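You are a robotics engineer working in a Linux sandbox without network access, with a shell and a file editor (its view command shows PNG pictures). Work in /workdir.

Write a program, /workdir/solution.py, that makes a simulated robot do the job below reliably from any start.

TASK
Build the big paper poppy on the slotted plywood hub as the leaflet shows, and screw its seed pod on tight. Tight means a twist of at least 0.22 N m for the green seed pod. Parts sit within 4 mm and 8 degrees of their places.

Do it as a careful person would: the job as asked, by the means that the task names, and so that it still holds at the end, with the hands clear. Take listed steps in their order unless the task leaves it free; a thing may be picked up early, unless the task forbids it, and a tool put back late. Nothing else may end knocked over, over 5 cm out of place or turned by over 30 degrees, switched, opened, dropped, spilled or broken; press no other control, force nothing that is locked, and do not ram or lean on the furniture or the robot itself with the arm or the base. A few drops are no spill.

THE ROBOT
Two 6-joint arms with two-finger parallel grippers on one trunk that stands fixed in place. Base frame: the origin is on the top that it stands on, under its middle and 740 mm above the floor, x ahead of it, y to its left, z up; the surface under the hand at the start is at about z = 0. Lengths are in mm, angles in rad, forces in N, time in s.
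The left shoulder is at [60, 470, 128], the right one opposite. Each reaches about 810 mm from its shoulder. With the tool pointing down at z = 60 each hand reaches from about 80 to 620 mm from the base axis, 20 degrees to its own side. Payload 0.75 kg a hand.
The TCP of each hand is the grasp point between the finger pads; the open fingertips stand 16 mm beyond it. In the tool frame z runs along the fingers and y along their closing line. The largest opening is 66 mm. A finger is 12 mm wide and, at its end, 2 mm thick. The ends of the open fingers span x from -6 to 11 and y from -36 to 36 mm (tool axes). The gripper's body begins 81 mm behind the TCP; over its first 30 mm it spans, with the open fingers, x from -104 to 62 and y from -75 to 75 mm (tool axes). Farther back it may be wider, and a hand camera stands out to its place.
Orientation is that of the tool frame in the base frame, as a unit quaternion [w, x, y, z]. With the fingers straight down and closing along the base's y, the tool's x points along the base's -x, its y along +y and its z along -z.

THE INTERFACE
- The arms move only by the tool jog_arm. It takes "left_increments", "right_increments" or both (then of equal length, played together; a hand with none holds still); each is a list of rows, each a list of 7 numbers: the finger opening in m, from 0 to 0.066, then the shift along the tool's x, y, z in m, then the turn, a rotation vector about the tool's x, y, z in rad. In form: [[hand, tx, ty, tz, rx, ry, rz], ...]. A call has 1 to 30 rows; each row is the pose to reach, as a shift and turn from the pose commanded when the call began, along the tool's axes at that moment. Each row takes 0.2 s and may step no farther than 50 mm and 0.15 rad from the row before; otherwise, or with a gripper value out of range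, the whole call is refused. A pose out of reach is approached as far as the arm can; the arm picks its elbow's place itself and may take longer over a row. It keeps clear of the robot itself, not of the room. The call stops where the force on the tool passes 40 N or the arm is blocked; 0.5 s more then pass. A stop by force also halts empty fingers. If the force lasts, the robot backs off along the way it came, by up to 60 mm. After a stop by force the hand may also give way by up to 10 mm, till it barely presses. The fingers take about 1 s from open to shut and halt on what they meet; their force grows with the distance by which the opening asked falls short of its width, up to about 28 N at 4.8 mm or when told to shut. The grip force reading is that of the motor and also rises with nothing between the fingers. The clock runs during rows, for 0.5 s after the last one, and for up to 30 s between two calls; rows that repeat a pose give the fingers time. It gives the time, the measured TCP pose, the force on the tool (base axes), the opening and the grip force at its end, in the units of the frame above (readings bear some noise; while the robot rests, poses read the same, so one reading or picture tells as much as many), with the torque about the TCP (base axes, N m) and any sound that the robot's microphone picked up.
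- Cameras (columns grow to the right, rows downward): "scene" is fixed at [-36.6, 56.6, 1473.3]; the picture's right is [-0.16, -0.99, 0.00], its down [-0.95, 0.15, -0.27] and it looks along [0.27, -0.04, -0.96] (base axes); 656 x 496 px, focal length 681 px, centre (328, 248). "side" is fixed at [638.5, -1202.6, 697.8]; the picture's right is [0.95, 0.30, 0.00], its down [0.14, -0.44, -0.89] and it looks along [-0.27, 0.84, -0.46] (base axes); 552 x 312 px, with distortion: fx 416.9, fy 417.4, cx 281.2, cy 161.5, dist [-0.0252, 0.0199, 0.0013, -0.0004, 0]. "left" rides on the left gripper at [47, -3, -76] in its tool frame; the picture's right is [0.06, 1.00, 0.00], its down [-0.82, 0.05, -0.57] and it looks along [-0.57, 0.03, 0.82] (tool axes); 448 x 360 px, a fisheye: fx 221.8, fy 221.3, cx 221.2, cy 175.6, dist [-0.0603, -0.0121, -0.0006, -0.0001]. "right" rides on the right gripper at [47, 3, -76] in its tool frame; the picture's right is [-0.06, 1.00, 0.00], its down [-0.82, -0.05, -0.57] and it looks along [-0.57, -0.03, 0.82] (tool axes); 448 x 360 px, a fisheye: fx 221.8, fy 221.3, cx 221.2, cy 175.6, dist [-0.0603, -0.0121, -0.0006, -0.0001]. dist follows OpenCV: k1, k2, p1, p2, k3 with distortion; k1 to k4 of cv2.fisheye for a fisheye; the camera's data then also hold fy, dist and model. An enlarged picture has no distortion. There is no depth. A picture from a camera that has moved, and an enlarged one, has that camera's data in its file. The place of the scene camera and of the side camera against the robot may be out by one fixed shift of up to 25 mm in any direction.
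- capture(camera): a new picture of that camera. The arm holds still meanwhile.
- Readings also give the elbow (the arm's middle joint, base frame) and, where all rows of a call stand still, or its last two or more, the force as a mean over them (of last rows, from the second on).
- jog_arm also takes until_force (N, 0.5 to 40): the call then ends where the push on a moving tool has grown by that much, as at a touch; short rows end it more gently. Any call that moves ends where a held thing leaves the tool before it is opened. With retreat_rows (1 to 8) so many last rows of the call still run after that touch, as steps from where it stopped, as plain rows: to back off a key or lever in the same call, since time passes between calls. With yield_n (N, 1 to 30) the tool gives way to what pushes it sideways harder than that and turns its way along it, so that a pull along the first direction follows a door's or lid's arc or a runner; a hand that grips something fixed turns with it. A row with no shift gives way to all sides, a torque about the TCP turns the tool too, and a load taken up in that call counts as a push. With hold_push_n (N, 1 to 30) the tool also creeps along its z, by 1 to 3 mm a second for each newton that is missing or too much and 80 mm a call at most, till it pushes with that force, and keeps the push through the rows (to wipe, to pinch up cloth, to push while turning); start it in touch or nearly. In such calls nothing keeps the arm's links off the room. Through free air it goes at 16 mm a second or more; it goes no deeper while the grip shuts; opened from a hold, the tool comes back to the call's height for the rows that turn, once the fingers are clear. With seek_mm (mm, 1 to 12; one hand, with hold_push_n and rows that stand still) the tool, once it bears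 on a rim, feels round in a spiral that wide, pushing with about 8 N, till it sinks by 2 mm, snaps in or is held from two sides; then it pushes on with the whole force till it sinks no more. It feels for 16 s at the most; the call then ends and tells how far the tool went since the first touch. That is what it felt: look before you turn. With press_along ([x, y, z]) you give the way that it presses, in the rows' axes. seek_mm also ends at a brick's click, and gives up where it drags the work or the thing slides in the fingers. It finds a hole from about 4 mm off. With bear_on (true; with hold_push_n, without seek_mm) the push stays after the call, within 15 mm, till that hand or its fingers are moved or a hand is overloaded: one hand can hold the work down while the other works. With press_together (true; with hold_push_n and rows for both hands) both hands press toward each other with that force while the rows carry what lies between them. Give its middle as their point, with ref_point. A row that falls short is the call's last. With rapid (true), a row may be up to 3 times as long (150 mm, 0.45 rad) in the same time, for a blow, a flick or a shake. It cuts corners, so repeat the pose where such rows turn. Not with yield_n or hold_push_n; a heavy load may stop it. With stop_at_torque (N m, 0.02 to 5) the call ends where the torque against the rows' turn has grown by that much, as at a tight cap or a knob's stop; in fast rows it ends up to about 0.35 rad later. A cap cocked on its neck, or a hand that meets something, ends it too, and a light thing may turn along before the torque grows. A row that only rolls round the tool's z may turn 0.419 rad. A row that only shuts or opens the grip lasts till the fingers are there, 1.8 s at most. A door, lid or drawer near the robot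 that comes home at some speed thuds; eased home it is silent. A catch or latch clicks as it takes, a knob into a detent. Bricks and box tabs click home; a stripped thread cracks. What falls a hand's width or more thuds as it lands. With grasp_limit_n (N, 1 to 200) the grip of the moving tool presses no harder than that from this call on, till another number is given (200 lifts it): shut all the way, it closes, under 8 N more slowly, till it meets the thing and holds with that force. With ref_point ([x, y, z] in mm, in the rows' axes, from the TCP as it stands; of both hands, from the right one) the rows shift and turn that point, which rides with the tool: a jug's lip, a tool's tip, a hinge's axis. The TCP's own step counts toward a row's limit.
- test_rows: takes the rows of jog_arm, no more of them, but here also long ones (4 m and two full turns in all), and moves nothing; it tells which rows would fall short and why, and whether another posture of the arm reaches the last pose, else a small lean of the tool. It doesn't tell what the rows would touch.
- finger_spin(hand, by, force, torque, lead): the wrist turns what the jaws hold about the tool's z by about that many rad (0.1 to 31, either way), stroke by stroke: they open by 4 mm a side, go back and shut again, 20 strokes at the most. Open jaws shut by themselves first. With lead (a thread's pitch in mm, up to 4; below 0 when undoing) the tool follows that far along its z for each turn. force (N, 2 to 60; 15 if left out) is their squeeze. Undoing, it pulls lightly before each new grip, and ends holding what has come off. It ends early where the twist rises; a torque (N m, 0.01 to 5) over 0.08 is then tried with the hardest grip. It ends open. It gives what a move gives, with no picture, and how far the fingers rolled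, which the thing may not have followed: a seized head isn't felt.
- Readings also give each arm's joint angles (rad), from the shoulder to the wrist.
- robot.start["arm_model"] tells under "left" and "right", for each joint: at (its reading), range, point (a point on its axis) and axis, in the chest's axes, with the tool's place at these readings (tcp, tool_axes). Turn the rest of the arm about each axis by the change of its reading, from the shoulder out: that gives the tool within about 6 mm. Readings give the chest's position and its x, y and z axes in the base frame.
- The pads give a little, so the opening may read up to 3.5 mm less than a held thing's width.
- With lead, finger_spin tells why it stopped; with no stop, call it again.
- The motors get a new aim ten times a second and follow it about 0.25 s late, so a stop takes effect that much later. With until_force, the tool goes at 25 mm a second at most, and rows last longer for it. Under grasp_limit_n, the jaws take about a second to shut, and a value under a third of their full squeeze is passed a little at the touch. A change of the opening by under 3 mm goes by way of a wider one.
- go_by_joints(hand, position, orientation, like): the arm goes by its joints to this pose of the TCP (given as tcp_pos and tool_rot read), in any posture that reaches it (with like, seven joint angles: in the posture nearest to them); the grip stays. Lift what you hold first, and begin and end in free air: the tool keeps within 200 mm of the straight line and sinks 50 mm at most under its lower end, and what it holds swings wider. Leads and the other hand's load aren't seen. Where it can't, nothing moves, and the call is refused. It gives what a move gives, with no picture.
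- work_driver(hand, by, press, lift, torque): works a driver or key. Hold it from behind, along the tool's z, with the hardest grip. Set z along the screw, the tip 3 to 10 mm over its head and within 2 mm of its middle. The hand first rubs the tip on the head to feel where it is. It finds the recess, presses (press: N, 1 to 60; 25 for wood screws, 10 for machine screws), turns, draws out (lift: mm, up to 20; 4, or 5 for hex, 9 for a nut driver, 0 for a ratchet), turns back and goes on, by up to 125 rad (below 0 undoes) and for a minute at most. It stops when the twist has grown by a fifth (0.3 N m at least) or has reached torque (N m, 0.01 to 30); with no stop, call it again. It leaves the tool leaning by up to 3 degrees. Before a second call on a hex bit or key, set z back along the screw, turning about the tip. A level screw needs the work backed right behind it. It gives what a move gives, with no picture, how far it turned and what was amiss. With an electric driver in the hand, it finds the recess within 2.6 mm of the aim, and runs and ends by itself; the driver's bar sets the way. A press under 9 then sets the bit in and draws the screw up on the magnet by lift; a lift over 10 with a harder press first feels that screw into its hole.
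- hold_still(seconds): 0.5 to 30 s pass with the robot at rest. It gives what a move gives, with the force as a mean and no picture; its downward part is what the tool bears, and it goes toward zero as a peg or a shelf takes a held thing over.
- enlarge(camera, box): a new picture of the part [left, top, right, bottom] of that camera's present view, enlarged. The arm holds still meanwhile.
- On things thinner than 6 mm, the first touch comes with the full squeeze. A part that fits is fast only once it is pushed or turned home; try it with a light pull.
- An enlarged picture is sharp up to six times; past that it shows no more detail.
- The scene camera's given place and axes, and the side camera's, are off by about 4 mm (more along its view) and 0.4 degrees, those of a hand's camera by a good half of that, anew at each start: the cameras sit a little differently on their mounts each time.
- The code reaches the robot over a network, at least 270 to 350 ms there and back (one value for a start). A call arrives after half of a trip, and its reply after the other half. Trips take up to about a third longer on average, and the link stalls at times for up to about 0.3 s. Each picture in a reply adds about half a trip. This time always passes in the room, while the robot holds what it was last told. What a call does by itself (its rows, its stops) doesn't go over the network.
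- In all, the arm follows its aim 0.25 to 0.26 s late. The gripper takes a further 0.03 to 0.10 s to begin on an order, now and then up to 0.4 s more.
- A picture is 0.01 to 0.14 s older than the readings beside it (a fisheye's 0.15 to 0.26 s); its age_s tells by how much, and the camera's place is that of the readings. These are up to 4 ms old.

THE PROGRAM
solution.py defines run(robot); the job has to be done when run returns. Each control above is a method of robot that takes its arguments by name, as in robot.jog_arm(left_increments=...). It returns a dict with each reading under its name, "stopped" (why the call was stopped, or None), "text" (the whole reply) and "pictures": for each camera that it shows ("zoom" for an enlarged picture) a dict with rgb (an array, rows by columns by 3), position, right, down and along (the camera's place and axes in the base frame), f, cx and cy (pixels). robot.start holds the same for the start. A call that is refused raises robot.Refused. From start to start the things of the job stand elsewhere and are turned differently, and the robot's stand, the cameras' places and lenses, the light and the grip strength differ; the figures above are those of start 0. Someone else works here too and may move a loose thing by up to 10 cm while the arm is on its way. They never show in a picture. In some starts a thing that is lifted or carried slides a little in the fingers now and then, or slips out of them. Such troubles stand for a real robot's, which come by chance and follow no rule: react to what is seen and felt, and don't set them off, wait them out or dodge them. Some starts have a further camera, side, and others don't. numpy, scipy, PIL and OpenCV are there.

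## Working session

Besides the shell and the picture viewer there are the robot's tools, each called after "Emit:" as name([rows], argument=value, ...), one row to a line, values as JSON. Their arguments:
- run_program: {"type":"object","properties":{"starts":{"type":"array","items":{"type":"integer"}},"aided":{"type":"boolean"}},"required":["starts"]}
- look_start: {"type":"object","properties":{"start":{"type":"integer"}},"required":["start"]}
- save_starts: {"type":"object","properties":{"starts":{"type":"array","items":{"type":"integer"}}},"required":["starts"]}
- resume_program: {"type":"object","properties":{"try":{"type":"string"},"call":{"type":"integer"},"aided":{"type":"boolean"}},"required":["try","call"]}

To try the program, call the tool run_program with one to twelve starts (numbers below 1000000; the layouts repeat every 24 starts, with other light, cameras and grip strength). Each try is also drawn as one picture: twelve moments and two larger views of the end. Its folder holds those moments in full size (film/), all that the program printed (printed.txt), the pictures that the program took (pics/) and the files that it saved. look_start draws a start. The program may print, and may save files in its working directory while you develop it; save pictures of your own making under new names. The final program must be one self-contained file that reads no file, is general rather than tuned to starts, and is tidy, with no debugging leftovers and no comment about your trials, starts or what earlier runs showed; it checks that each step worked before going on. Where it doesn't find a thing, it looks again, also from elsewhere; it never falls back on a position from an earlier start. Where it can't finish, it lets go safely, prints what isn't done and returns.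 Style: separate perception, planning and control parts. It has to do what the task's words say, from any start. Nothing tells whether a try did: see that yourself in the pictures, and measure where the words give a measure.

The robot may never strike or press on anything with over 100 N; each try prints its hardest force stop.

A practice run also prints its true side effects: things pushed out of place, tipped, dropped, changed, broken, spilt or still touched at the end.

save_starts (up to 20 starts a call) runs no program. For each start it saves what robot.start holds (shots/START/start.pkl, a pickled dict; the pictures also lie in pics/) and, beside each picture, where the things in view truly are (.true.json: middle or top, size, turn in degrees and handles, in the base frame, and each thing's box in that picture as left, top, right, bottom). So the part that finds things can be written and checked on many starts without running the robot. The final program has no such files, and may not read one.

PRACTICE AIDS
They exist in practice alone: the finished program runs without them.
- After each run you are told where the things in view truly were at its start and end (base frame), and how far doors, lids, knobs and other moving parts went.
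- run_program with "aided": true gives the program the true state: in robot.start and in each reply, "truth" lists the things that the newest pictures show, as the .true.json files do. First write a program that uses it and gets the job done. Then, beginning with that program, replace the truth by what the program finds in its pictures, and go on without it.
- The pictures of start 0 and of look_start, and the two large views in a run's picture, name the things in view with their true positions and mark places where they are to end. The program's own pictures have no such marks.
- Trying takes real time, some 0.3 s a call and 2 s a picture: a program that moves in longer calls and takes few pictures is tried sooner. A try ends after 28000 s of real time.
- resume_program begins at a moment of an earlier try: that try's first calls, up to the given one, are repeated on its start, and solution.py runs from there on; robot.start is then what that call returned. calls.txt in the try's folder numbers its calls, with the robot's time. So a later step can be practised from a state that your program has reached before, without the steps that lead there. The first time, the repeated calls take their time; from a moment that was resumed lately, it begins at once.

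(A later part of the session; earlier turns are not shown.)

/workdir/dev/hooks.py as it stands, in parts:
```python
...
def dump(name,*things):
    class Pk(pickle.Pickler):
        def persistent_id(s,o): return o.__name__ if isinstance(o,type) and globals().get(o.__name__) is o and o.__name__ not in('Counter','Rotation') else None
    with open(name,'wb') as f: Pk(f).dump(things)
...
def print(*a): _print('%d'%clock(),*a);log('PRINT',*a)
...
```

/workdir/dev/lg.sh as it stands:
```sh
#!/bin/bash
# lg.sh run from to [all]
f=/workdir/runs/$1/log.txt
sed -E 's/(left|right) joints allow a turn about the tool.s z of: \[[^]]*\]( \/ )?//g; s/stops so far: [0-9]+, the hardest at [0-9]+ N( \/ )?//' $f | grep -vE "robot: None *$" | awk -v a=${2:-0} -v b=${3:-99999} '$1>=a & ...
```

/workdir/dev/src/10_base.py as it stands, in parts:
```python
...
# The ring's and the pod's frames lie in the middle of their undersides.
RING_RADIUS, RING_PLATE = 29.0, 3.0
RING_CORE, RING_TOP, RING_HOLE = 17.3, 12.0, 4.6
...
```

Emit:
resume_program(try="040_start49", call=683, aided=true)

```text
start 49: the program ran to its end; ended at 2657 s after 328 calls; force stops 0; side effects: none; picture: runs/043_start49/film.png
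truly, at the start (base frame, mm): slotted plywood hub middle [301.0, -71.0, 30.0], turned -94.0 degrees; large red petal middle [236.0, 356.0, 14.0], turned -69.0 degrees; large red petal middle [470.0, 410.0, 8.0], turned 18.0 degrees; large red petal middle [285.0, 194.0, 36.0], turned 90.0 degrees; large red petal middle [481.0, 105.0, 20.0], turned 151.0 degrees; small orange petal middle [229.0, -281.0, 15.0], turned -43.0 degrees; small orange petal middle [507.0, -54.0, 9.0], turned 113.0 degrees; small orange petal middle [285.0, -414.0, 53.0], turned -90.0 degrees; small orange petal middle [460.0, -476.0, 9.0], turned 41.0 degrees; black stamen ring middle [101.0, -31.0, 6.0], turned 11.0 degrees; green seed pod middle [140.0, -152.0, 15.0], turned -105.0 degrees; large petal board middle [371.0, 213.0, 14.0], turned -90.0 degrees; small petal board middle [354.0, -304.0, 14.0], turned -90.0 degrees; leaflet middle [702.0, -70.0, 133.0], turned -91.0 degrees
truly, at the end (base frame, mm): slotted plywood hub middle [367.0, -65.0, 30.0], turned -50.0 degrees; large red petal middle [436.0, -146.0, 30.0], turned -51.0 degrees; large red petal middle [286.0, -133.0, 30.0], turned -140.0 degrees; large red petal middle [449.0, 2.0, 30.0], turned 40.0 degrees; large red petal middle [300.0, 16.0, 30.0], turned 130.0 degrees; small orange petal middle [360.0, -138.0, 47.0], turned -95.0 degrees; small orange petal middle [440.0, -73.0, 47.0], turned -5.0 degrees; small orange petal middle [294.0, -58.0, 47.0], turned 175.0 degrees; small orange petal middle [374.0, 7.0, 47.0], turned 85.0 degrees; black stamen ring middle [367.0, -65.0, 45.0], turned -44.0 degrees; green seed pod middle [367.0, -65.0, 73.0], turned -179.0 degrees
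1916 Setback: the small petal doesn't sit right.
2026 Setback: a small petal isn't where it was.
2213 Setback: a small petal isn't where it was.
2470 Setback: the small petal doesn't sit right.
2656 dev limit
```

```bash
cd /workdir/dev; ./lg.sh 043_start49 | grep -v "close_in\|SURVEY\|offset\|tip (" | cut -c1-180 | head -70
```

```text
1893 STEP call 683 fitted ['0', '2', '3', '4', '5', '6']
1902 PLAN adopt right small [396.8 -67.1 5.4 | yaw -4.1 tilt 3.7]->7 [396.8 -67.1 5.4 | yaw -4.1 tilt 0.0] cost 0.3 lean 12
1910   confirm 7 None T[394.2 -65.7 16.7 | yaw -8.0 tilt 31.0]
1913   confirm 7 None T[394.2 -65.7 16.7 | yaw -8.0 tilt 31.0]
1916   confirm 7 None T[394.2 -65.7 16.7 | yaw -8.0 tilt 31.0]
1916 PRINT Setback: the small petal doesn't sit right.
1916 STEP call 693 fitted ['0', '2', '3', '4', '5', '6']
2026 PRINT Setback: a small petal isn't where it was.
2026 STEP call 731 fitted ['0', '2', '3', '4', '5', '6']
2198   inspected [438.5 -136.8 38.3 | yaw 76.8 tilt 38.8] T[431.3 -136.5 37.2 | yaw 77.0 tilt 39.0]
2213 PRINT Setback: a small petal isn't where it was.
2213 STEP call 799 fitted ['0', '2', '3', '4', '5', '6']
2382   inspected [438.9 -136.5 38.6 | yaw 79.4 tilt 37.5] T[431.3 -136.5 37.2 | yaw 77.0 tilt 39.0]
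2382 PLAN fit right small [438.9 -136.5 38.6 | yaw 79.4 tilt 37.5]->1 [370.6 -36.6 5.1 | yaw 85.9 tilt 0.0] cost 1.5 lean 20
2402   sink [ 437.9 -113.1   71.1] [0.3 0.4 0.9]
2404   gap 14.60 33.00
2410   grip True (-0.3 -1.0 -0.2 deg, 1.49 0.38 -2.93 mm) T[375.7 -17.2 51.2 | yaw 87.0 tilt 1.0] [374.2 -14.3 50.9 | yaw 85.9 tilt 1.9]
2435   sink [ 1.8  0.3 13. ] [-0.6 -1.3  8.3]
2435    robot: stopped in row 3 (right hand): it sank and bears again, or is held from two sides; the commanded pose is now the measured one the right tool went since the first tou
2440   seek [3.6 1.6 1. ] [ 0.2 -0.5  1.8]
2442   bear_down [3.3 1.6 0.7] [ 0.1 -0.9 10.2]
2442   let go [3.3 1.6 0.7] [ 0.1 -0.9 10.2]
2446   confirm 1 (-0.3 -1.5 -1.8 deg, 0.55 -0.16 -1.29 mm) T[370.6 -35.4 5.6 | yaw 87.0 tilt 4.0]
2446 STEP call 901 fitted ['0', '1', '2', '3', '4', '5', '6']
2456 PLAN adopt right small [396.3 -64.8 5.0 | yaw -3.8 tilt 3.7]->7 [396.3 -64.8 5.0 | yaw -3.8 tilt 0.0] cost 0.3 lean 12
2464   confirm 7 None T[395.4 -63.8 15.7 | yaw -7.0 tilt 30.0]
2467   confirm 7 None T[395.4 -63.8 15.7 | yaw -7.0 tilt 30.0]
2470   confirm 7 None T[395.4 -63.8 15.7 | yaw -7.0 tilt 30.0]
2470 PRINT Setback: the small petal doesn't sit right.
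2470 STEP call 911 fitted ['0', '1', '2', '3', '4', '5', '6']
2498   inspected [394.3 -64.6 17.1 | yaw -8.2 tilt 30.2] T[395.4 -63.8 15.7 | yaw -7.0 tilt 30.0]
2498 PLAN fit right small [394.3 -64.6 17.1 | yaw -8.2 tilt 30.2]->7 [396.9 -63.6 5.3 | yaw -3.6 tilt 0.0] cost 1.8 lean 20
2525   sink [412.9 -64.5  52.6] [1.5 0.5 1.5]
2527   gap 14.90 32.90
2532   grip True (-0.7 -0.3 -0.2 deg, 0.70 0.14 -0.86 mm) T[414.8 -63.7 48.2 | yaw -3.0 tilt 1.0] [414.4 -62.4 48.8 | yaw -3.7 tilt 0.4]
2532   onward (7, array([393., -70.])) grip (-0.7 -0.3 -0.2 deg, 0.70 0.14 -0.86 mm)
2536   grip True (-0.0 -0.5 -0.5 deg, 0.02 -0.03 -1.48 mm) T[415.7 -74.6 56.5 | yaw -6.0 tilt 0.0] [415.1 -73.4 55.9 | yaw -7.0 tilt 0.8]
2547   sink [ 0.2 -0.2  8.4] [1.  0.4 1.3]
2550   bear_down [ 0.4 -0.1 -0.9] [-0.4 -0.1 11.3]
2552   bear_down [ 0.7 -0.3 -0.9] [-2.6 -0.9 12.9]
2552   let go [ 0.7 -0.3 -0.9] [-2.6 -0.9 12.9]
2555   confirm 7 (2.8 -0.1 -0.1 deg, 0.29 0.25 0.73 mm) T[393.0 -71.2 6.4 | yaw -6.0 tilt 5.0]
2555 STEP call 957 fitted ['0', '1', '2', '3', '4', '5', '6', '7']
2565 PLAN fit right ring [135.2 -187.1 0.0 | yaw 0.0 tilt 0.0]->ring [366.3 -66.3 39.3 | yaw -51.2 tilt 0.0] cost 0.0 lean 0
2571   inspected [135.4 -185.7 1.6 | yaw 0.0 tilt 0.0] T[136.0 -186.0 0.0 | yaw 6.0 tilt 0.0]
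2571 PLAN fit right ring [135.4 -185.7 1.6 | yaw 0.0 tilt 0.0]->ring [366.3 -66.3 39.3 | yaw -51.2 tilt 0.0] cost 0.0 lean 0
2579   sink [ 138.8 -186.4   20.1] [0.2 0.5 2.2]
2580   gap 56.30 32.40
2585   grip True (-0.2 -0.7 0.1 deg, 0.44 0.47 -0.12 mm) T[366.0 -67.0 78.0 | yaw -44.0 tilt 0.0] [366.1 -67.0 79.4 | yaw -51.0 tilt 1.4]
2593   sink [-0.2  0.4 14.8] [ 0.  -0.6  2.3]
2596   bear_down [-0.1 -0.4  0.5] [-1.5 -1.5  5.8]
2596   let go [-0.1 -0.4  0.5] [-1.5 -1.5  5.8]
2599   confirm ring (-0.6 -0.0 0.0 deg, -0.49 1.24 1.49 mm) T[366.0 -66.0 39.0 | yaw -44.0 tilt 0.0]
2599 STEP call 983 fitted ['0', '1', '2', '3', '4', '5', '6', '7', 'ring']
2609 PLAN fit right pod [181.1 -94.6 0.0 | yaw 0.0 tilt 0.0]->pod [366.5 -66.2 51.4 | yaw -81.4 tilt 0.0] cost 0.0 lean 0
2617   inspected [178.0 -94.2 1.3 | yaw -0.0 tilt 0.0] T[178.0 -94.0 0.0 | yaw -97.0 tilt 0.0]
2617 PLAN fit right pod [178.0 -94.2 1.3 | yaw -0.0 tilt 0.0]->pod [366.5 -66.2 51.4 | yaw -81.4 tilt 0.0] cost 0.0 lean 0
2625   sink [180.3 -94.4  24.8] [1.7 0.8 2.6]
2626   gap 32.50 33.30
2632   grip True (-1.3 -0.9 0.4 deg, 1.27 0.36 -0.64 mm) T[367.0 -66.0 82.0 | yaw -178.0 tilt 0.0] [366.0 -66.5 82.7 | yaw -80.9 tilt 1.8]
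2643   sink [-0.   0.5  6.1] [ 0.4 -0.2 10.7]
2643   let go [-0.   0.5  6.1] [ 0.4 -0.2 10.7]
2647   confirm pod (-1.1 0.2 0.0 deg, -0.22 0.19 7.64 mm) T[367.0 -65.0 58.0 | yaw -179.0 tilt 0.0]
2647 STEP call 1008 fitted ['0', '1', '2', '3', '4', '5', '6', '7', 'pod', 'ring']
2656 PRINT dev limit
```

```bash
cd /workdir/dev; sed -i "s#^RESUME=.*#RESUME=None#" hooks.py; rm -rf src_bak3; cp -r src src_bak3; cat src/*.py > /tmp/all.py; python3 - <<'E'
import re,ast,collections
s=open('/tmp/all.py').read();t=ast.parse(s)
names=set()
for n in ast.walk(t):
    if isinstance(n,(ast.FunctionDef,ast.ClassDef)): names.add(n.name)
    if isinstance(n,ast.Assign):
        for x in n.targets:
            for y in ast.walk(x):
                if isinstance(y,ast.Name): names.add(y.id)
                if isinstance(y,ast.Attribute): names.add(y.attr)
    if isinstance(n,(ast.Import,ast.ImportFrom)):
        for a in n.names: names.add(a.asname or a.name)
    if isinstance(n,ast.arg): names.add(n.arg)
print([n for n in names if len(re.findall(r'\b'+re.escape(n)+r'\b',s))<2])
L=[len(l) for l in s.split('\n')]
print({k:sum(l>k for l in L) for k in (100,110,120,130,140)})
E
which black pyflakes pycodestyle autopep8 ruff yapf 2>/dev/null; python3 -c "import black" ; awk 'length>120{print FILENAME": "FNR}' src/*.py | cut -d: -f1 | uniq -c
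```

```text
['RING_PLATE']
{100: 310, 110: 188, 120: 66, 130: 24, 140: 6}
      2 src/10_base.py
      7 src/20_vision.py
      4 src/24_search.py
      3 src/26_rig.py
      2 src/28_world.py
      7 src/29_sight.py
     31 src/30_planning.py
      5 src/40_control.py
      5 src/50_job.pyTraceback (most recent call last):
  File "<string>", line 1, in <module>
    import black
ModuleNotFoundError: No module named 'black'
```

```bash
cd /workdir/dev; sed -n '200,330p' src/10_base.py; sed -n '1,125p' src/20_vision.py
```

```text
BLADES = {
    "large": Blade([(6.0, 8.1, 19.0), (16.3, 16.9, 23.9), (25.2, 28.1, 27.7), (33.5, 39.5, 31.1),
                    (41.5, 50.6, 34.8), (49.7, 60.8, 38.7), (58.9, 68.9, 43.2), (68.7, 71.0, 48.7),
                    (77.8, 70.9, 55.6)],
                   [(95.1, 51.1, 50.7), (107.1, 27.5, 45.7), (110.7, 0.0, 45.1)], 22 * DEG, 164 * DEG),
    "small": Blade([(6.0, 8.3, 19.3), (13.8, 13.7, 27.7), (21.5, 21.8, 35.1), (28.6, 30.2, 41.9),
                    (35.1, 38.6, 49.3), (42.0, 45.9, 57.0), (48.9, 50.8, 65.9), (56.2, 51.7, 76.2),
                    (63.8, 52.0, 86.6)],
                   [(78.2, 36.8, 82.1), (86.2, 18.9, 78.6), (88.6, 0.0, 77.0)], 41 * DEG, 141 * DEG),
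}


def stands(kind, pose):
    """Whether this is a petal that stands with its peg in a socket or a slot."""
    return kind in BLADES and tilt(pose) < 9 * DEG and pose[2, 3] < SOCKET_TOP - 8


def rest_pitch(kind):
    return BLADES[kind].rest_pitch if kind in BLADES else 0.0


def askew(kind, pose):
    """The angle by which a part is tipped from the way up in which it usually lies."""
    return tilt(pose @ frame(rot_y(-rest_pitch(kind))))


def overturned(kind, pose):
    return askew(kind, pose) > 70 * DEG


@dataclass(eq=False)
class Part:
    """A thing of the job: a "large" or "small" petal, the "ring", the "pod" or the "hub"."""
    kind: str
    pose: np.ndarray


@dataclass(eq=False)
class Board:
    pose: np.ndarray
    half: tuple

    def sockets(self):
        return carry(self.pose, rectangle(*np.subtract(self.half, SOCKET_INSET), BOARD_TOP))


# The assembly: the kind and pose of what belongs in each place on the hub, in the leaflet's order.
PLACES = {**{slot: (kind, SLOTS[slot]) for kind, slots in SLOTS_FOR.items() for slot in slots},
          "ring": ("ring", shift(z=BOSS_TOP)), "pod": ("pod", shift(z=BOSS_TOP + RING_TOP))}
# A petal goes in upright, and leans outward in its slot once it is let go.
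RESTING = {place: (kind, pose @ frame(rot_y(SLOT_PITCH * (kind in BLADES)))) for place, (kind, pose) in PLACES.items()}

FINGER_TIP, PAD_X, WIDE_OPEN = 16.0, 3.0, 66.0
HAND_BOXES = np.array([((-24, -76, -100), (24, 76, -70)),      # the rail
                       ((20, -12, -96), (63, 12, -72)),        # the fisheye camera
                       ((-45, -30, -230), (30, 30, -100)),     # the wrist
                       ((-114, -28, -142), (-45, 28, -94))],   # the camera behind the hand
                      float)


def finger_hull(opening, sign):
    """The corners of one finger, in the tool's axes."""
    sections = ((FINGER_TIP, -2.0, 8.4, 0.0, 2.0), (-42.0, -24.0, 24.0, 5.0, 29.0), (-72.0, -24.0, 24.0, 5.0, 29.0))
    return np.array([(x, sign * (opening / 2 + y), z) for z, x0, x1, y0, y1 in sections
                     for x in (x0, x1) for y in (y0, y1)])


class Kinematics:
    """One arm: waist, shoulder, elbow and a three-axis wrist. Angles are signed as on the right arm."""

    def __init__(self, model, chest):
        points = np.array(model["point"])
        self.shoulder = points[1] + chest
        self.upper = np.linalg.norm(points[3] - points[1])
        self.fore = np.linalg.norm(points[5] - points[3])
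        self.hand = np.linalg.norm(np.array(model["tcp"]) - points[5])
        upper_arm, outward = points[3] - points[1], np.cross(model["axis"][1], UP)
        self.crank = np.arctan2(upper_arm @ outward, upper_arm[2]) - model["at"][1]
        self.low, self.high = np.delete(np.array(model["range"]), 2, 0).T
        self.high[2] = min(self.high[2], 2.87)  # folded farther, the hand meets the upper arm
        self.refused = []  # postures that the robot wouldn't take

    def outward(self, point):
        """The level direction from the shoulder to a point."""
        return unit((point - self.shoulder) * (1, 1, 0))

    def joints_at(self, angles):
        """The places of the shoulder, the elbow and the wrist."""
        outward = np.array([np.cos(angles[0]), np.sin(angles[0]), 0])
        first, second = angles[1] + self.crank, angles[1] + angles[2]
        elbow = self.shoulder + self.upper * (np.sin(first) * outward + np.cos(first) * UP)
        return self.shoulder, elbow, elbow + self.fore * (np.sin(second) * outward + np.cos(second) * UP)

    def forward(self, angles):
        axes = (rot_z(angles[0]) @ rot_y(angles[1] + angles[2]) @ rot_z(angles[3])
                @ rot_y(angles[4]) @ rot_z(angles[5]))
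        return frame(axes, self.joints_at(angles)[2] + self.hand * axes[:, 2])

    def backward(self, pose):
        """The elbow-up angles for a pose; the arm is stretched out toward one that is too far."""
        wrist = pose[:3, 3] - self.hand * pose[:3, 2] - self.shoulder
        waist, out = np.arctan2(wrist[1], wrist[0]), np.hypot(wrist[0], wrist[1])
        cosine = (wrist @ wrist - self.upper ** 2 - self.fore ** 2) / (2 * self.upper * self.fore)
        bend = np.arccos(np.clip(cosine, -1, 1))
        first = np.arctan2(out, wrist[2]) - np.arctan2(self.fore * np.sin(bend), self.upper + self.fore * cosine)
        rest = (rot_z(waist) @ rot_y(first + bend)).T @ pose[:3, :3]
        return np.array([waist, first - self.crank, bend + self.crank, np.arctan2(rest[1, 2], rest[0, 2]),
                         np.arccos(np.clip(rest[2, 2], -1, 1)), np.arctan2(rest[2, 1], -rest[2, 0])])

    def slack(self, angles):
        """How far the angles are from a joint's limit or a stretched elbow or wrist."""
        return min((angles - self.low).min(), (self.high - angles).min(), angles[2] - self.crank - 0.15, angles[4] - 0.4)

    def was_refused(self, angles, daring=0.0):
        """Whether the robot has turned down such a posture, asked with no more margin than that daring leaves."""
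        return any(daring <= dared and (np.abs(angles - posture) < (0.04, 0.05, 0.05, 0.09, 0.09, 0.12)).all()
                   for posture, dared in self.refused)

    def foot_room(self, angles, opening):
        """By about how many mm the fingers may near the arm's own foot before the robot holds them back."""
        if angles[2] < 1.9:
            return np.inf
        back, rooms = inverse(self.forward(angles)), []
        for height, along, radius in ((58, 3, 127), (22, -67, 166)):  # balls round the foot, for their tips and their roots
            x, y, z = carry(back, (*self.shoulder[:2], height))
            rooms.append(np.linalg.norm((x, max(abs(y) - opening / 2, 0), z - along)) - radius)
        return min(rooms)


# ======================================================================================
# Perception: pictures, outlines of the parts, finding them, and the rig's calibration
# ======================================================================================

def camera_pose(picture):
    left, _, right = np.linalg.svd(np.c_[picture["right"], picture["down"], picture["along"]])
    return frame(left @ right, picture["position"])


class View:
    """A picture with the best estimate of its camera's pose; a hand's also has the arm's angles and tool."""

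    def __init__(self, picture, pose, gains, angles=None, tool=None):
        self.rgb = cv2.GaussianBlur(np.asarray(picture["rgb"], np.float32), (0, 0), 0.6) * gains
        self.size = np.array(self.rgb.shape[1::-1])
        self.focal = np.array([picture["f"], picture.get("fy", picture["f"])], float)
        self.centre = np.array([picture["cx"], picture["cy"]], float) - 0.5
        self.fisheye = np.array(picture["dist"], float) if picture.get("model") == "fisheye" else None
        self.pose, self.angles, self.tool, self.glare = pose, angles, tool, 248 * gains[0]
        self.covered = np.full(self.rgb.shape[:2], self.fisheye is not None, np.uint8)
        cv2.circle(self.covered, tuple(map(int, self.centre)), int(0.98 * self.focal[0]), 0, -1)

    def project(self, points):
        local = (np.asarray(points, float) - self.pose[:3, 3]) @ self.pose[:3, :3]
        if self.fisheye is None:
            return self.centre + self.focal * local[..., :2] / np.maximum(local[..., 2:], 1.0)
        radius = np.maximum(np.linalg.norm(local[..., :2], axis=-1, keepdims=True), 1e-9)
        angle = np.minimum(np.arctan2(radius, local[..., 2:]), 1.6)
        bent = angle * (1 + sum(k * angle ** (2 * n + 2) for n, k in enumerate(self.fisheye)))
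        return self.centre + self.focal * local[..., :2] * bent / radius

    def scale(self, point):
        """Pixels per mm at a point."""
        return self.focal[0] / np.linalg.norm(point - self.pose[:3, 3])

    def colours(self, pixels, image=None):
        pixels = np.asarray(pixels, np.float32)
        return cv2.remap(self.rgb if image is None else image, pixels[..., 0], pixels[..., 1],
                         cv2.INTER_LINEAR, borderMode=cv2.BORDER_REPLICATE)

    def shows(self, pixels, covered=None):
        inside = ((pixels >= 2) & (pixels <= self.size - 3)).all(-1)
        at = np.clip(np.rint(pixels), 0, self.size - 1).astype(int)
        return inside & ((self.covered if covered is None else covered)[at[..., 1], at[..., 0]] == 0)

    def paint(self, mask, points, convex=True, grow=0):
        """Fill the projected outline of some points into a mask."""
        pixels = np.clip(np.rint(self.project(points)), -8000, 8000).astype(np.int32)
        polygon = cv2.convexHull(pixels) if convex else pixels
        cv2.fillPoly(mask, [polygon], 1)
        if grow >= 1:
            cv2.polylines(mask, [polygon], True, 1, int(2 * grow) + 1)
        return mask

    def cover(self, points, convex=True, margin=1.0):
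        """Note that something stands in the way here."""
        self.paint(self.covered, points, convex, margin * self.scale(np.mean(points, 0)))


# An outline is a set of marks on a part's edges. Each has a place, the edge's direction, a direction
# into the part, the feature that is higher inside than outside, and how exactly the shape is known.
Marks = namedtuple("Marks", "points along inward feature spread")
Fit = namedtuple("Fit", "pose share count firmness")
DARK, RED, WOOD, LIGHT, GREEN = range(5)


def features(rgb):
    red, green, blue = rgb[..., 0], rgb[..., 1], rgb[..., 2]
    return np.stack([-np.maximum(red, green), red - green, red - blue, (red + green + blue) / 3,
                     np.clip(np.minimum(green - blue, 1.5 * green - 1.25 * red), 0, None)], -1)


def marks(points, along, inward, feature, spread, keep=slice(None)):
    count = len(points)
    whole = (points, np.broadcast_to(along, (count, 3)), np.broadcast_to(inward, (count, 3)),
             np.broadcast_to(feature, count), np.broadcast_to(spread, count))
    return Marks(*(column[keep] for column in whole))


def joined(parts):
    return Marks(*(np.concatenate(column) for column in zip(*parts)))


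def placed(pose, mark):
    return mark._replace(points=carry(pose, mark.points), along=mark.along @ pose[:3, :3].T, inward=mark.inward @ pose[:3, :3].T)


def circle_marks(radius, height, feature, spread, count=48, hole=False, keep=None):
    points = circle(radius, height, count)
    outward = circle(1.0, 0.0, count)
    return marks(points, np.cross(UP, outward), outward if hole else -outward, feature, spread,
                 slice(None) if keep is None else keep(points, outward))


def inside_polygon(points, polygon):
    a, b = polygon[:, None], np.roll(polygon, 1, 0)[:, None]
    spans = (a[..., 1] > points[:, 1]) != (b[..., 1] > points[:, 1])
    crossing = a[..., 0] + (points[:, 1] - a[..., 1]) * (b[..., 0] - a[..., 0]) / (b[..., 1] - a[..., 1] + 1e-12)
    return (spans & (points[:, 0] < crossing)).sum(0) % 2 == 1


def seen_from(eye, points):
    """Points as an eye sees them that looks at the frame's origin."""
    ahead = unit(-eye)
    right = unit(np.cross(ahead, (0.13, 0.99, 0.05) if abs(ahead[1]) < 0.8 else (0.99, 0.13, 0.05)))
    rays = points - eye
    return np.c_[rays @ right, rays @ np.cross(ahead, right)] / np.maximum(rays @ ahead, 1.0)[:, None]


def peg_marks(eye):
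    """The silhouette of the peg, a box with rounded edges."""
    middle, half = np.array([0, 0, PEG_HEIGHT / 2]), np.r_[PEG_HALF, PEG_HEIGHT / 2] - PEG_BEVEL
    axes, parts = np.eye(3), []
    for run, one, two in ((0, 1, 2), (1, 0, 2), (2, 0, 1)):
        for first, second in ((1, 1), (1, -1), (-1, 1), (-1, -1)):
            foot = middle + first * half[one] * axes[one] + second * half[two] * axes[two]
            if (first * (eye - foot)[one] > 0) != (second * (eye - foot)[two] > 0):
                outward = unit(np.cross(axes[run], eye - foot))
                outward *= np.sign(outward @ (first * axes[one] + second * axes[two]))
                steps = np.linspace(-0.88, 0.88, int(half[run] * 1.2)) * half[run]
                parts.append(marks(foot + PEG_BEVEL * outward + np.outer(steps, axes[run]),
                                   axes[run], -outward, DARK, 0.08))
    return joined(parts)
```

```bash
cd /workdir/dev; sed -i 's/^RING_RADIUS, RING_PLATE = 29.0, 3.0$/RING_RADIUS, RING_CORE, RING_TOP, RING_HOLE = 29.0, 17.3, 12.0, 4.6/; /^RING_CORE, RING_TOP, RING_HOLE = 17.3/d' src/10_base.py; grep -n RING_PLATE *.py | head -3; cat > wrap.py <<'E'
"""Wrap lines longer than 120 inside brackets; the AST has to stay the same."""
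import ast,glob,io,tokenize,sys
W=120
def one_pass(src):
    lines=src.split('\n');stack=[];cands={}
    toks=list(tokenize.generate_tokens(io.StringIO(src).readline));prev=None
    for t in toks:
        r,c=t.start
        if stack and prev is not None and prev.end[0]==r:
            pr=None
            if prev.string==',' and t.string not in ')]}': pr=1
            if t.string=='for': pr=0
            if t.string=='if': pr=0.5
            if t.string in('and','or'): pr=0.8
            if t.string in('+','|','&') and prev.string not in '(,[': pr=2
            if pr is not None: cands.setdefault(r,[]).append((len(stack),pr,c,stack[-1]))
        if t.type==tokenize.OP and t.string in '([{': stack.append(t.end[1])
        if t.type==tokenize.OP and t.string in ')]}': stack.pop()
        prev=t
    for r,l in enumerate(lines,1):
        if len(l)>W:
            ok=[(d,pr,-c,ind) for d,pr,c,ind in cands.get(r,[]) if len(l[:c].rstrip())<=W and ind+len(l)-c<=W and d<=2 and ind<75]
            if ok:
                d,pr,c,ind=min(ok);c=-c
                lines[r-1:r]=[l[:c].rstrip(),' '*ind+l[c:]];return '\n'.join(lines)
    return None
for f in sorted(glob.glob('/workdir/dev/src/*.py')):
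    s=s0=open(f).read()
    while True:
        n=one_pass(s)
        if n is None: break
        s=n
    assert ast.dump(ast.parse(s))==ast.dump(ast.parse(s0))
    open(f,'w').write(s)
    for i,l in enumerate(s.split('\n'),1):
        if len(l)>W: print(f[-14:],i,l)
E
python3 wrap.py; diff -r src_bak3 src | grep "^>" | cut -c3- | head -130
```

```text
c/20_vision.py 179             bodies += [(carry(pose, drum(RING_RADIUS + 2, 0, RING_TOP) if kind == "ring" else drum(POD_RADIUS, 0, POD_TOP)), True)]
c/24_search.py 160         return max((self.match(figure, middle @ frame(rot_z(turn * DEG)) @ inverse(middle) @ best.pose, min(reach, 20 + reach / 10))
rc/28_world.py 136                 if np.linalg.norm((socket - pose[:3, 3])[:2]) < 22 and abs(wrap(heading(pose) - heading(board.pose), np.pi / 2)) < 0.15:
rc/29_sight.py 86         fits.append((0.04 if pitch == 180 else 0.08, align(view, OUTLINES[kind], guess, (slant, slant, LEVEL, depth, depth, depth), (6, 4, 3, 2, 1, 0.5, 0.5))))
30_planning.py 392                                     for _, goal, _ in self.fitting_goals(part.kind, self.site)[::1 if part.kind in BLADES else 3])]
/src/50_job.py 227         """Let the held part go in the attitude from which it comes to rest the right way up; it has to be found anew."""
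RING_RADIUS, RING_CORE, RING_TOP, RING_HOLE = 29.0, 17.3, 12.0, 4.6
        return min((angles - self.low).min(), (self.high - angles).min(), angles[2] - self.crank - 0.15,
                   angles[4] - 0.4)
        for height, along, radius in ((58, 3, 127),
                                      (22, -67, 166)):  # balls round the foot, for their tips and their roots
    return mark._replace(points=carry(pose, mark.points), along=mark.along @ pose[:3, :3].T,
                         inward=mark.inward @ pose[:3, :3].T)
    bodies = [(drum(BOSS_RADIUS, HUB_TOP, BOSS_TOP), True),
              (drum(STUD_RADIUS, BOSS_TOP, STUD_TOP, 12), True)] * (own not in ("ring", "pod", "post"))
            bodies += [(carry(pose, BLADES[kind].border * (1, 1.08, 1)),
                        False)] * (kind == "small" or own not in SLOTS_FOR["small"])
            peg = marks(*petal._replace(spread=petal.spread + 0.35),
                        np.abs(petal.points[:, :2]).max(1) < PEG_HALF[1] + 0.1)
        return joined([circle_marks(RING_HOLE, 0.0, LIGHT, 0.1, 32, hole=True),
                       circle_marks(RING_RADIUS, 0.0, DARK, 0.4, 120)])
    front, back, outer, inner = np.array([(8.4, 0, 16), (-1.9, 0, 16), (12.0, 10, -4),
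                                          (-8.7, 1.8, -4)]) + (0, opening / 2, 0)
                                           | ((hue < 18) & (saturation > np.interp(hue, (8, 18), (0.22, 0.38)))
                                              & (value > 0.6))
    figure = [Patch(np.r_[front, leaflet_face(120, LEAFLET_HALF + 50)], "table", True),
              Patch(leaflet_face(160), "card", True)]
    return chart.search(flower_figure(fitted), headings((*point[:2], 0), 90 if alike else 360, 7.5), reach,
                        (-4, -2, 0, 2, 4))
        fit = align(view, fingertip_outline(opening), np.eye(4), [0.2 * DEG] * 3 + [4, 3, 5],
                    (8, 6, 4, 3, 2, 1, 0.5, 0.5))
        return angles + rates.T @ np.linalg.solve(rates @ rates.T + 150 ** 2 * np.eye(3),
                                                  reply[side + "_tcp_pos"] - here)
        return View(picture, self.tool(camera, angles) @ self.mount(camera), self.gains[camera], angles,
                    self.tool(camera, angles))
            chart = chart.without(chart.region(board_figure(board.half), board.pose, 5)
                                  & np.isin(chart.material, (PALE, BROWN)))
    rough = max((align(flat, OUTLINES[kind], guess, doubt, (14, 11, 8, 6, 4, 3, 2, 2)) for guess in guesses),
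                key=lambda fit: fit.count)
    free = fit_petal(view, kind, [chart.match(FIGURES[kind], part.pose, 40).pose] + [pose @ roll for roll in rolls],
                     doubt)
    attitudes = [(180, 0)] + list(itertools.product((30, 90, 150)
                                                    if kind == "pod" else (20, 45, 150), range(0, 360, 30)))
        fits = [refine(view, OUTLINES[kind],
                       view.tool @ grip @ shift(*pads) @ frame(rot_y(swing * DEG)) @ shift(*-pads), prior, 4)
    hand = carry(kinematics.forward(angles), np.concatenate([block(*box) for box in HAND_BOXES]
                                                            + [finger_hull(WIDE_OPEN, 1), finger_hull(WIDE_OPEN, -1)]))
    return [drum(ARM_FOOT, 0, 20) + shoulder * (1, 1, 0), np.r_[ball + shoulder, ball + elbow],
            np.r_[ball + elbow, ball + wrist], hand]
    canted = [Grasp(LAST_RESORT + abs(cant) / 20 + abs(lean - 24) / 40, shift(z=27) @ frame(rot_x(cant * DEG)) @ tool,
                    32, 17, False)
    return [grasp._replace(cost=3 * abs(tool[2, 1]))
            for tool, grasp in tools if tool[2, 2] < -0.5 and abs(tool[2, 1]) < 0.5]
CLOUDS = {**{kind: np.r_[blade.surface(), block((*-PEG_HALF, 0), (*PEG_HALF, PEG_HEIGHT), 7)]
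             for kind, blade in BLADES.items()},
DISC_CLOUD = np.concatenate([circle(HUB_RADIUS, 0, 60)]
                            + [circle(r, HUB_TOP, int(r)) for r in (68, 58, 48, 38, 28, 18)])
POST_CLOUD = np.concatenate([circle(BOSS_RADIUS, z) for z in (26, 32, BOSS_TOP)]
                            + [circle(STUD_RADIUS, z, 8) for z in (46, 53, STUD_TOP)])
    [circle(POLE_FOOT if z < 55 else 40 if z < 125 else POLE_RADIUS, z, 30 if z < 125 else 12)
     for z in range(0, 560, 13)]
        clouds += [socket + block((-SOCKET_HALF, -SOCKET_HALF, 7), (SOCKET_HALF, SOCKET_HALF, SOCKET_TOP - BOARD_TOP),
                                  9) @ board.pose[:3, :3].T
    fingers = [((-2 - 22 * upper, width / 2 + 5 * lower, top),
                (8.4 + 15.6 * upper, opening / 2 + 2 + 27 * upper, bottom))
        return self.strain(side, space, (tool, shift(z=HOVER / 2) @ tool, shift(z=HOVER) @ tool), grasp.width,
                           grasp.opening)
        for leaning, rolled, farther in sorted(choices,
                                               key=lambda c: abs(c[0] - lean) + 0.3 * abs(c[1] - roll) + c[2] / 200):
            if (kinematics.slack(angles) > 0.08 and kinematics.foot_room(angles, WIDE_OPEN) > 30
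                and not kinematics.was_refused(angles)
                for angles in np.linspace(first, second,
                                          int((np.abs(second - first) * (30, 30, 25, 12, 12, 8)).max()) + 2):
        others = [carry(other.pose, self.cloud(other))
                  for other in [self.world.hub] + self.world.loose if other is not part]
        return [part
                for part in self.touching_flower() if carry(part.pose, CLOUDS[part.kind])[:, 2].min() > SOCKET_TOP - 10]
        return sorted(self.picks(part, self.space(part, extra=[carry(part.pose, beyond_grip)])),
                      key=lambda entry: entry[0])
                        best, limit = Move(cost, side, part, grasp, goal, place, "shift"
                                           if place is None else "fit"), cost
        return min(moves,
                   key=lambda move: (move.cost, np.linalg.norm(move.goal[:3, 3] - self.rig.arms[move.side].shoulder)))
            gaps = np.minimum(taken.query(points[..., :2], distance_upper_bound=45)[0],
                              self.free_ground(points) + 5).min(1)
            onward = self.cheapest(part, [entry for entry in fitters if entry[1] in near], [(0, spot, None)], then,
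                                   limit - cost)
                 for cost, spot in sorted(spots, key=lambda entry: entry[0])[::1 + len(spots) * len(turns) // 400]
                 for turn in turns]
            move = self.cheapest(part, [pick], [(cost + spot_cost, spot @ pose, None) for spot_cost, spot in spots],
                                 space, limit - 0.2)
            grasps = [Grasp(index / 40, inverse(part.pose) @ tool, opening, opening, False)
                      for index, tool in enumerate(tools)]
            move = self.cheapest(part, list(self.picks(part, with_it, grasps)), [(20 * overlap(motion), goal, None)],
                                 space)
        spots = [(cost, carry(spot, BLADES["large"].middle) * (1, 1, 0))
                 for cost, spot in self.spots(Part("large", np.eye(4)))]
        spots = sorted(((cost + max(250 - self.world.edge_gap(spot[:2]), 0) / 60, spot) for cost, spot in spots[::5]),
                       key=lambda entry: entry[0])
            strains = (self.strain_at(side, space, goal @ grasp.tool, grasp)
                       for _, goal, _ in self.fitting_goals(kind, farther))
        pickers = {part: {side for _, side, grasp in ways[part] if grasp.fits and grasp.cost < 1}
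                   for part in world.loose}
        grid = grid[(self.free_ground(grid) > HUB_RADIUS + 10)
                    & (fixtures.tree.query(grid + 10 * UP)[0] > HUB_RADIUS + 15)]
            (self.setting_aside(part, self.picks_now(part))
             for part in by_nearness if part in blockers and (hub_move or part not in due)),
            [hub_move] if hub_move else (self.fitting(part, self.picks_now(part))
                                         for part in sorted(due, key=lambda part: self.failures[part])),
        commands = [angles - self.centre for first, second in zip(ends, targets)
                    for angles in np.linspace(first, second, 5)[1:]]
            return "robot's body" not in self.robot.test_rows(**{self.side
                                                                 + "_increments": self.rows(commands).tolist()})["text"]
        self.send([self.command + self.rig.angles_for(self.side, shift(z=-depth * k / count) @ pose) - here
                   for k in range(1, count + 1)])
        self.jog([[self.opening / 1000] + [0.0] * 6] * 3, hold_push_n=force, seek_mm=width,
                 press_along=(-self.pose[2, :3]).tolist())
            zoom = self.robot.enlarge(camera=camera,
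                                      box=np.r_[middle - half, middle + half].round(1).tolist())["pictures"]["zoom"]
        if not self.calibrated or any(has_moved(view, board_figure(board.half), board.pose)
                                      for board in self.world.boards):
        stopped = any(arm.roll(self.HALF_STROKE, rate, THREAD_PITCH, stop_at_torque=self.SEATING_TWIST)
                      for _ in range(2))
                                for way in (HOVER * UP, 0 * UP,
                                            -margin * unit(arm.kin.outward(tool[:3, 3]) + 0.6 * UP)))
                self.inspect(self.arms[move.side], move.part,
                             self.rig.angles_for(move.side, move.part.pose @ move.grasp.tool)[5])
```

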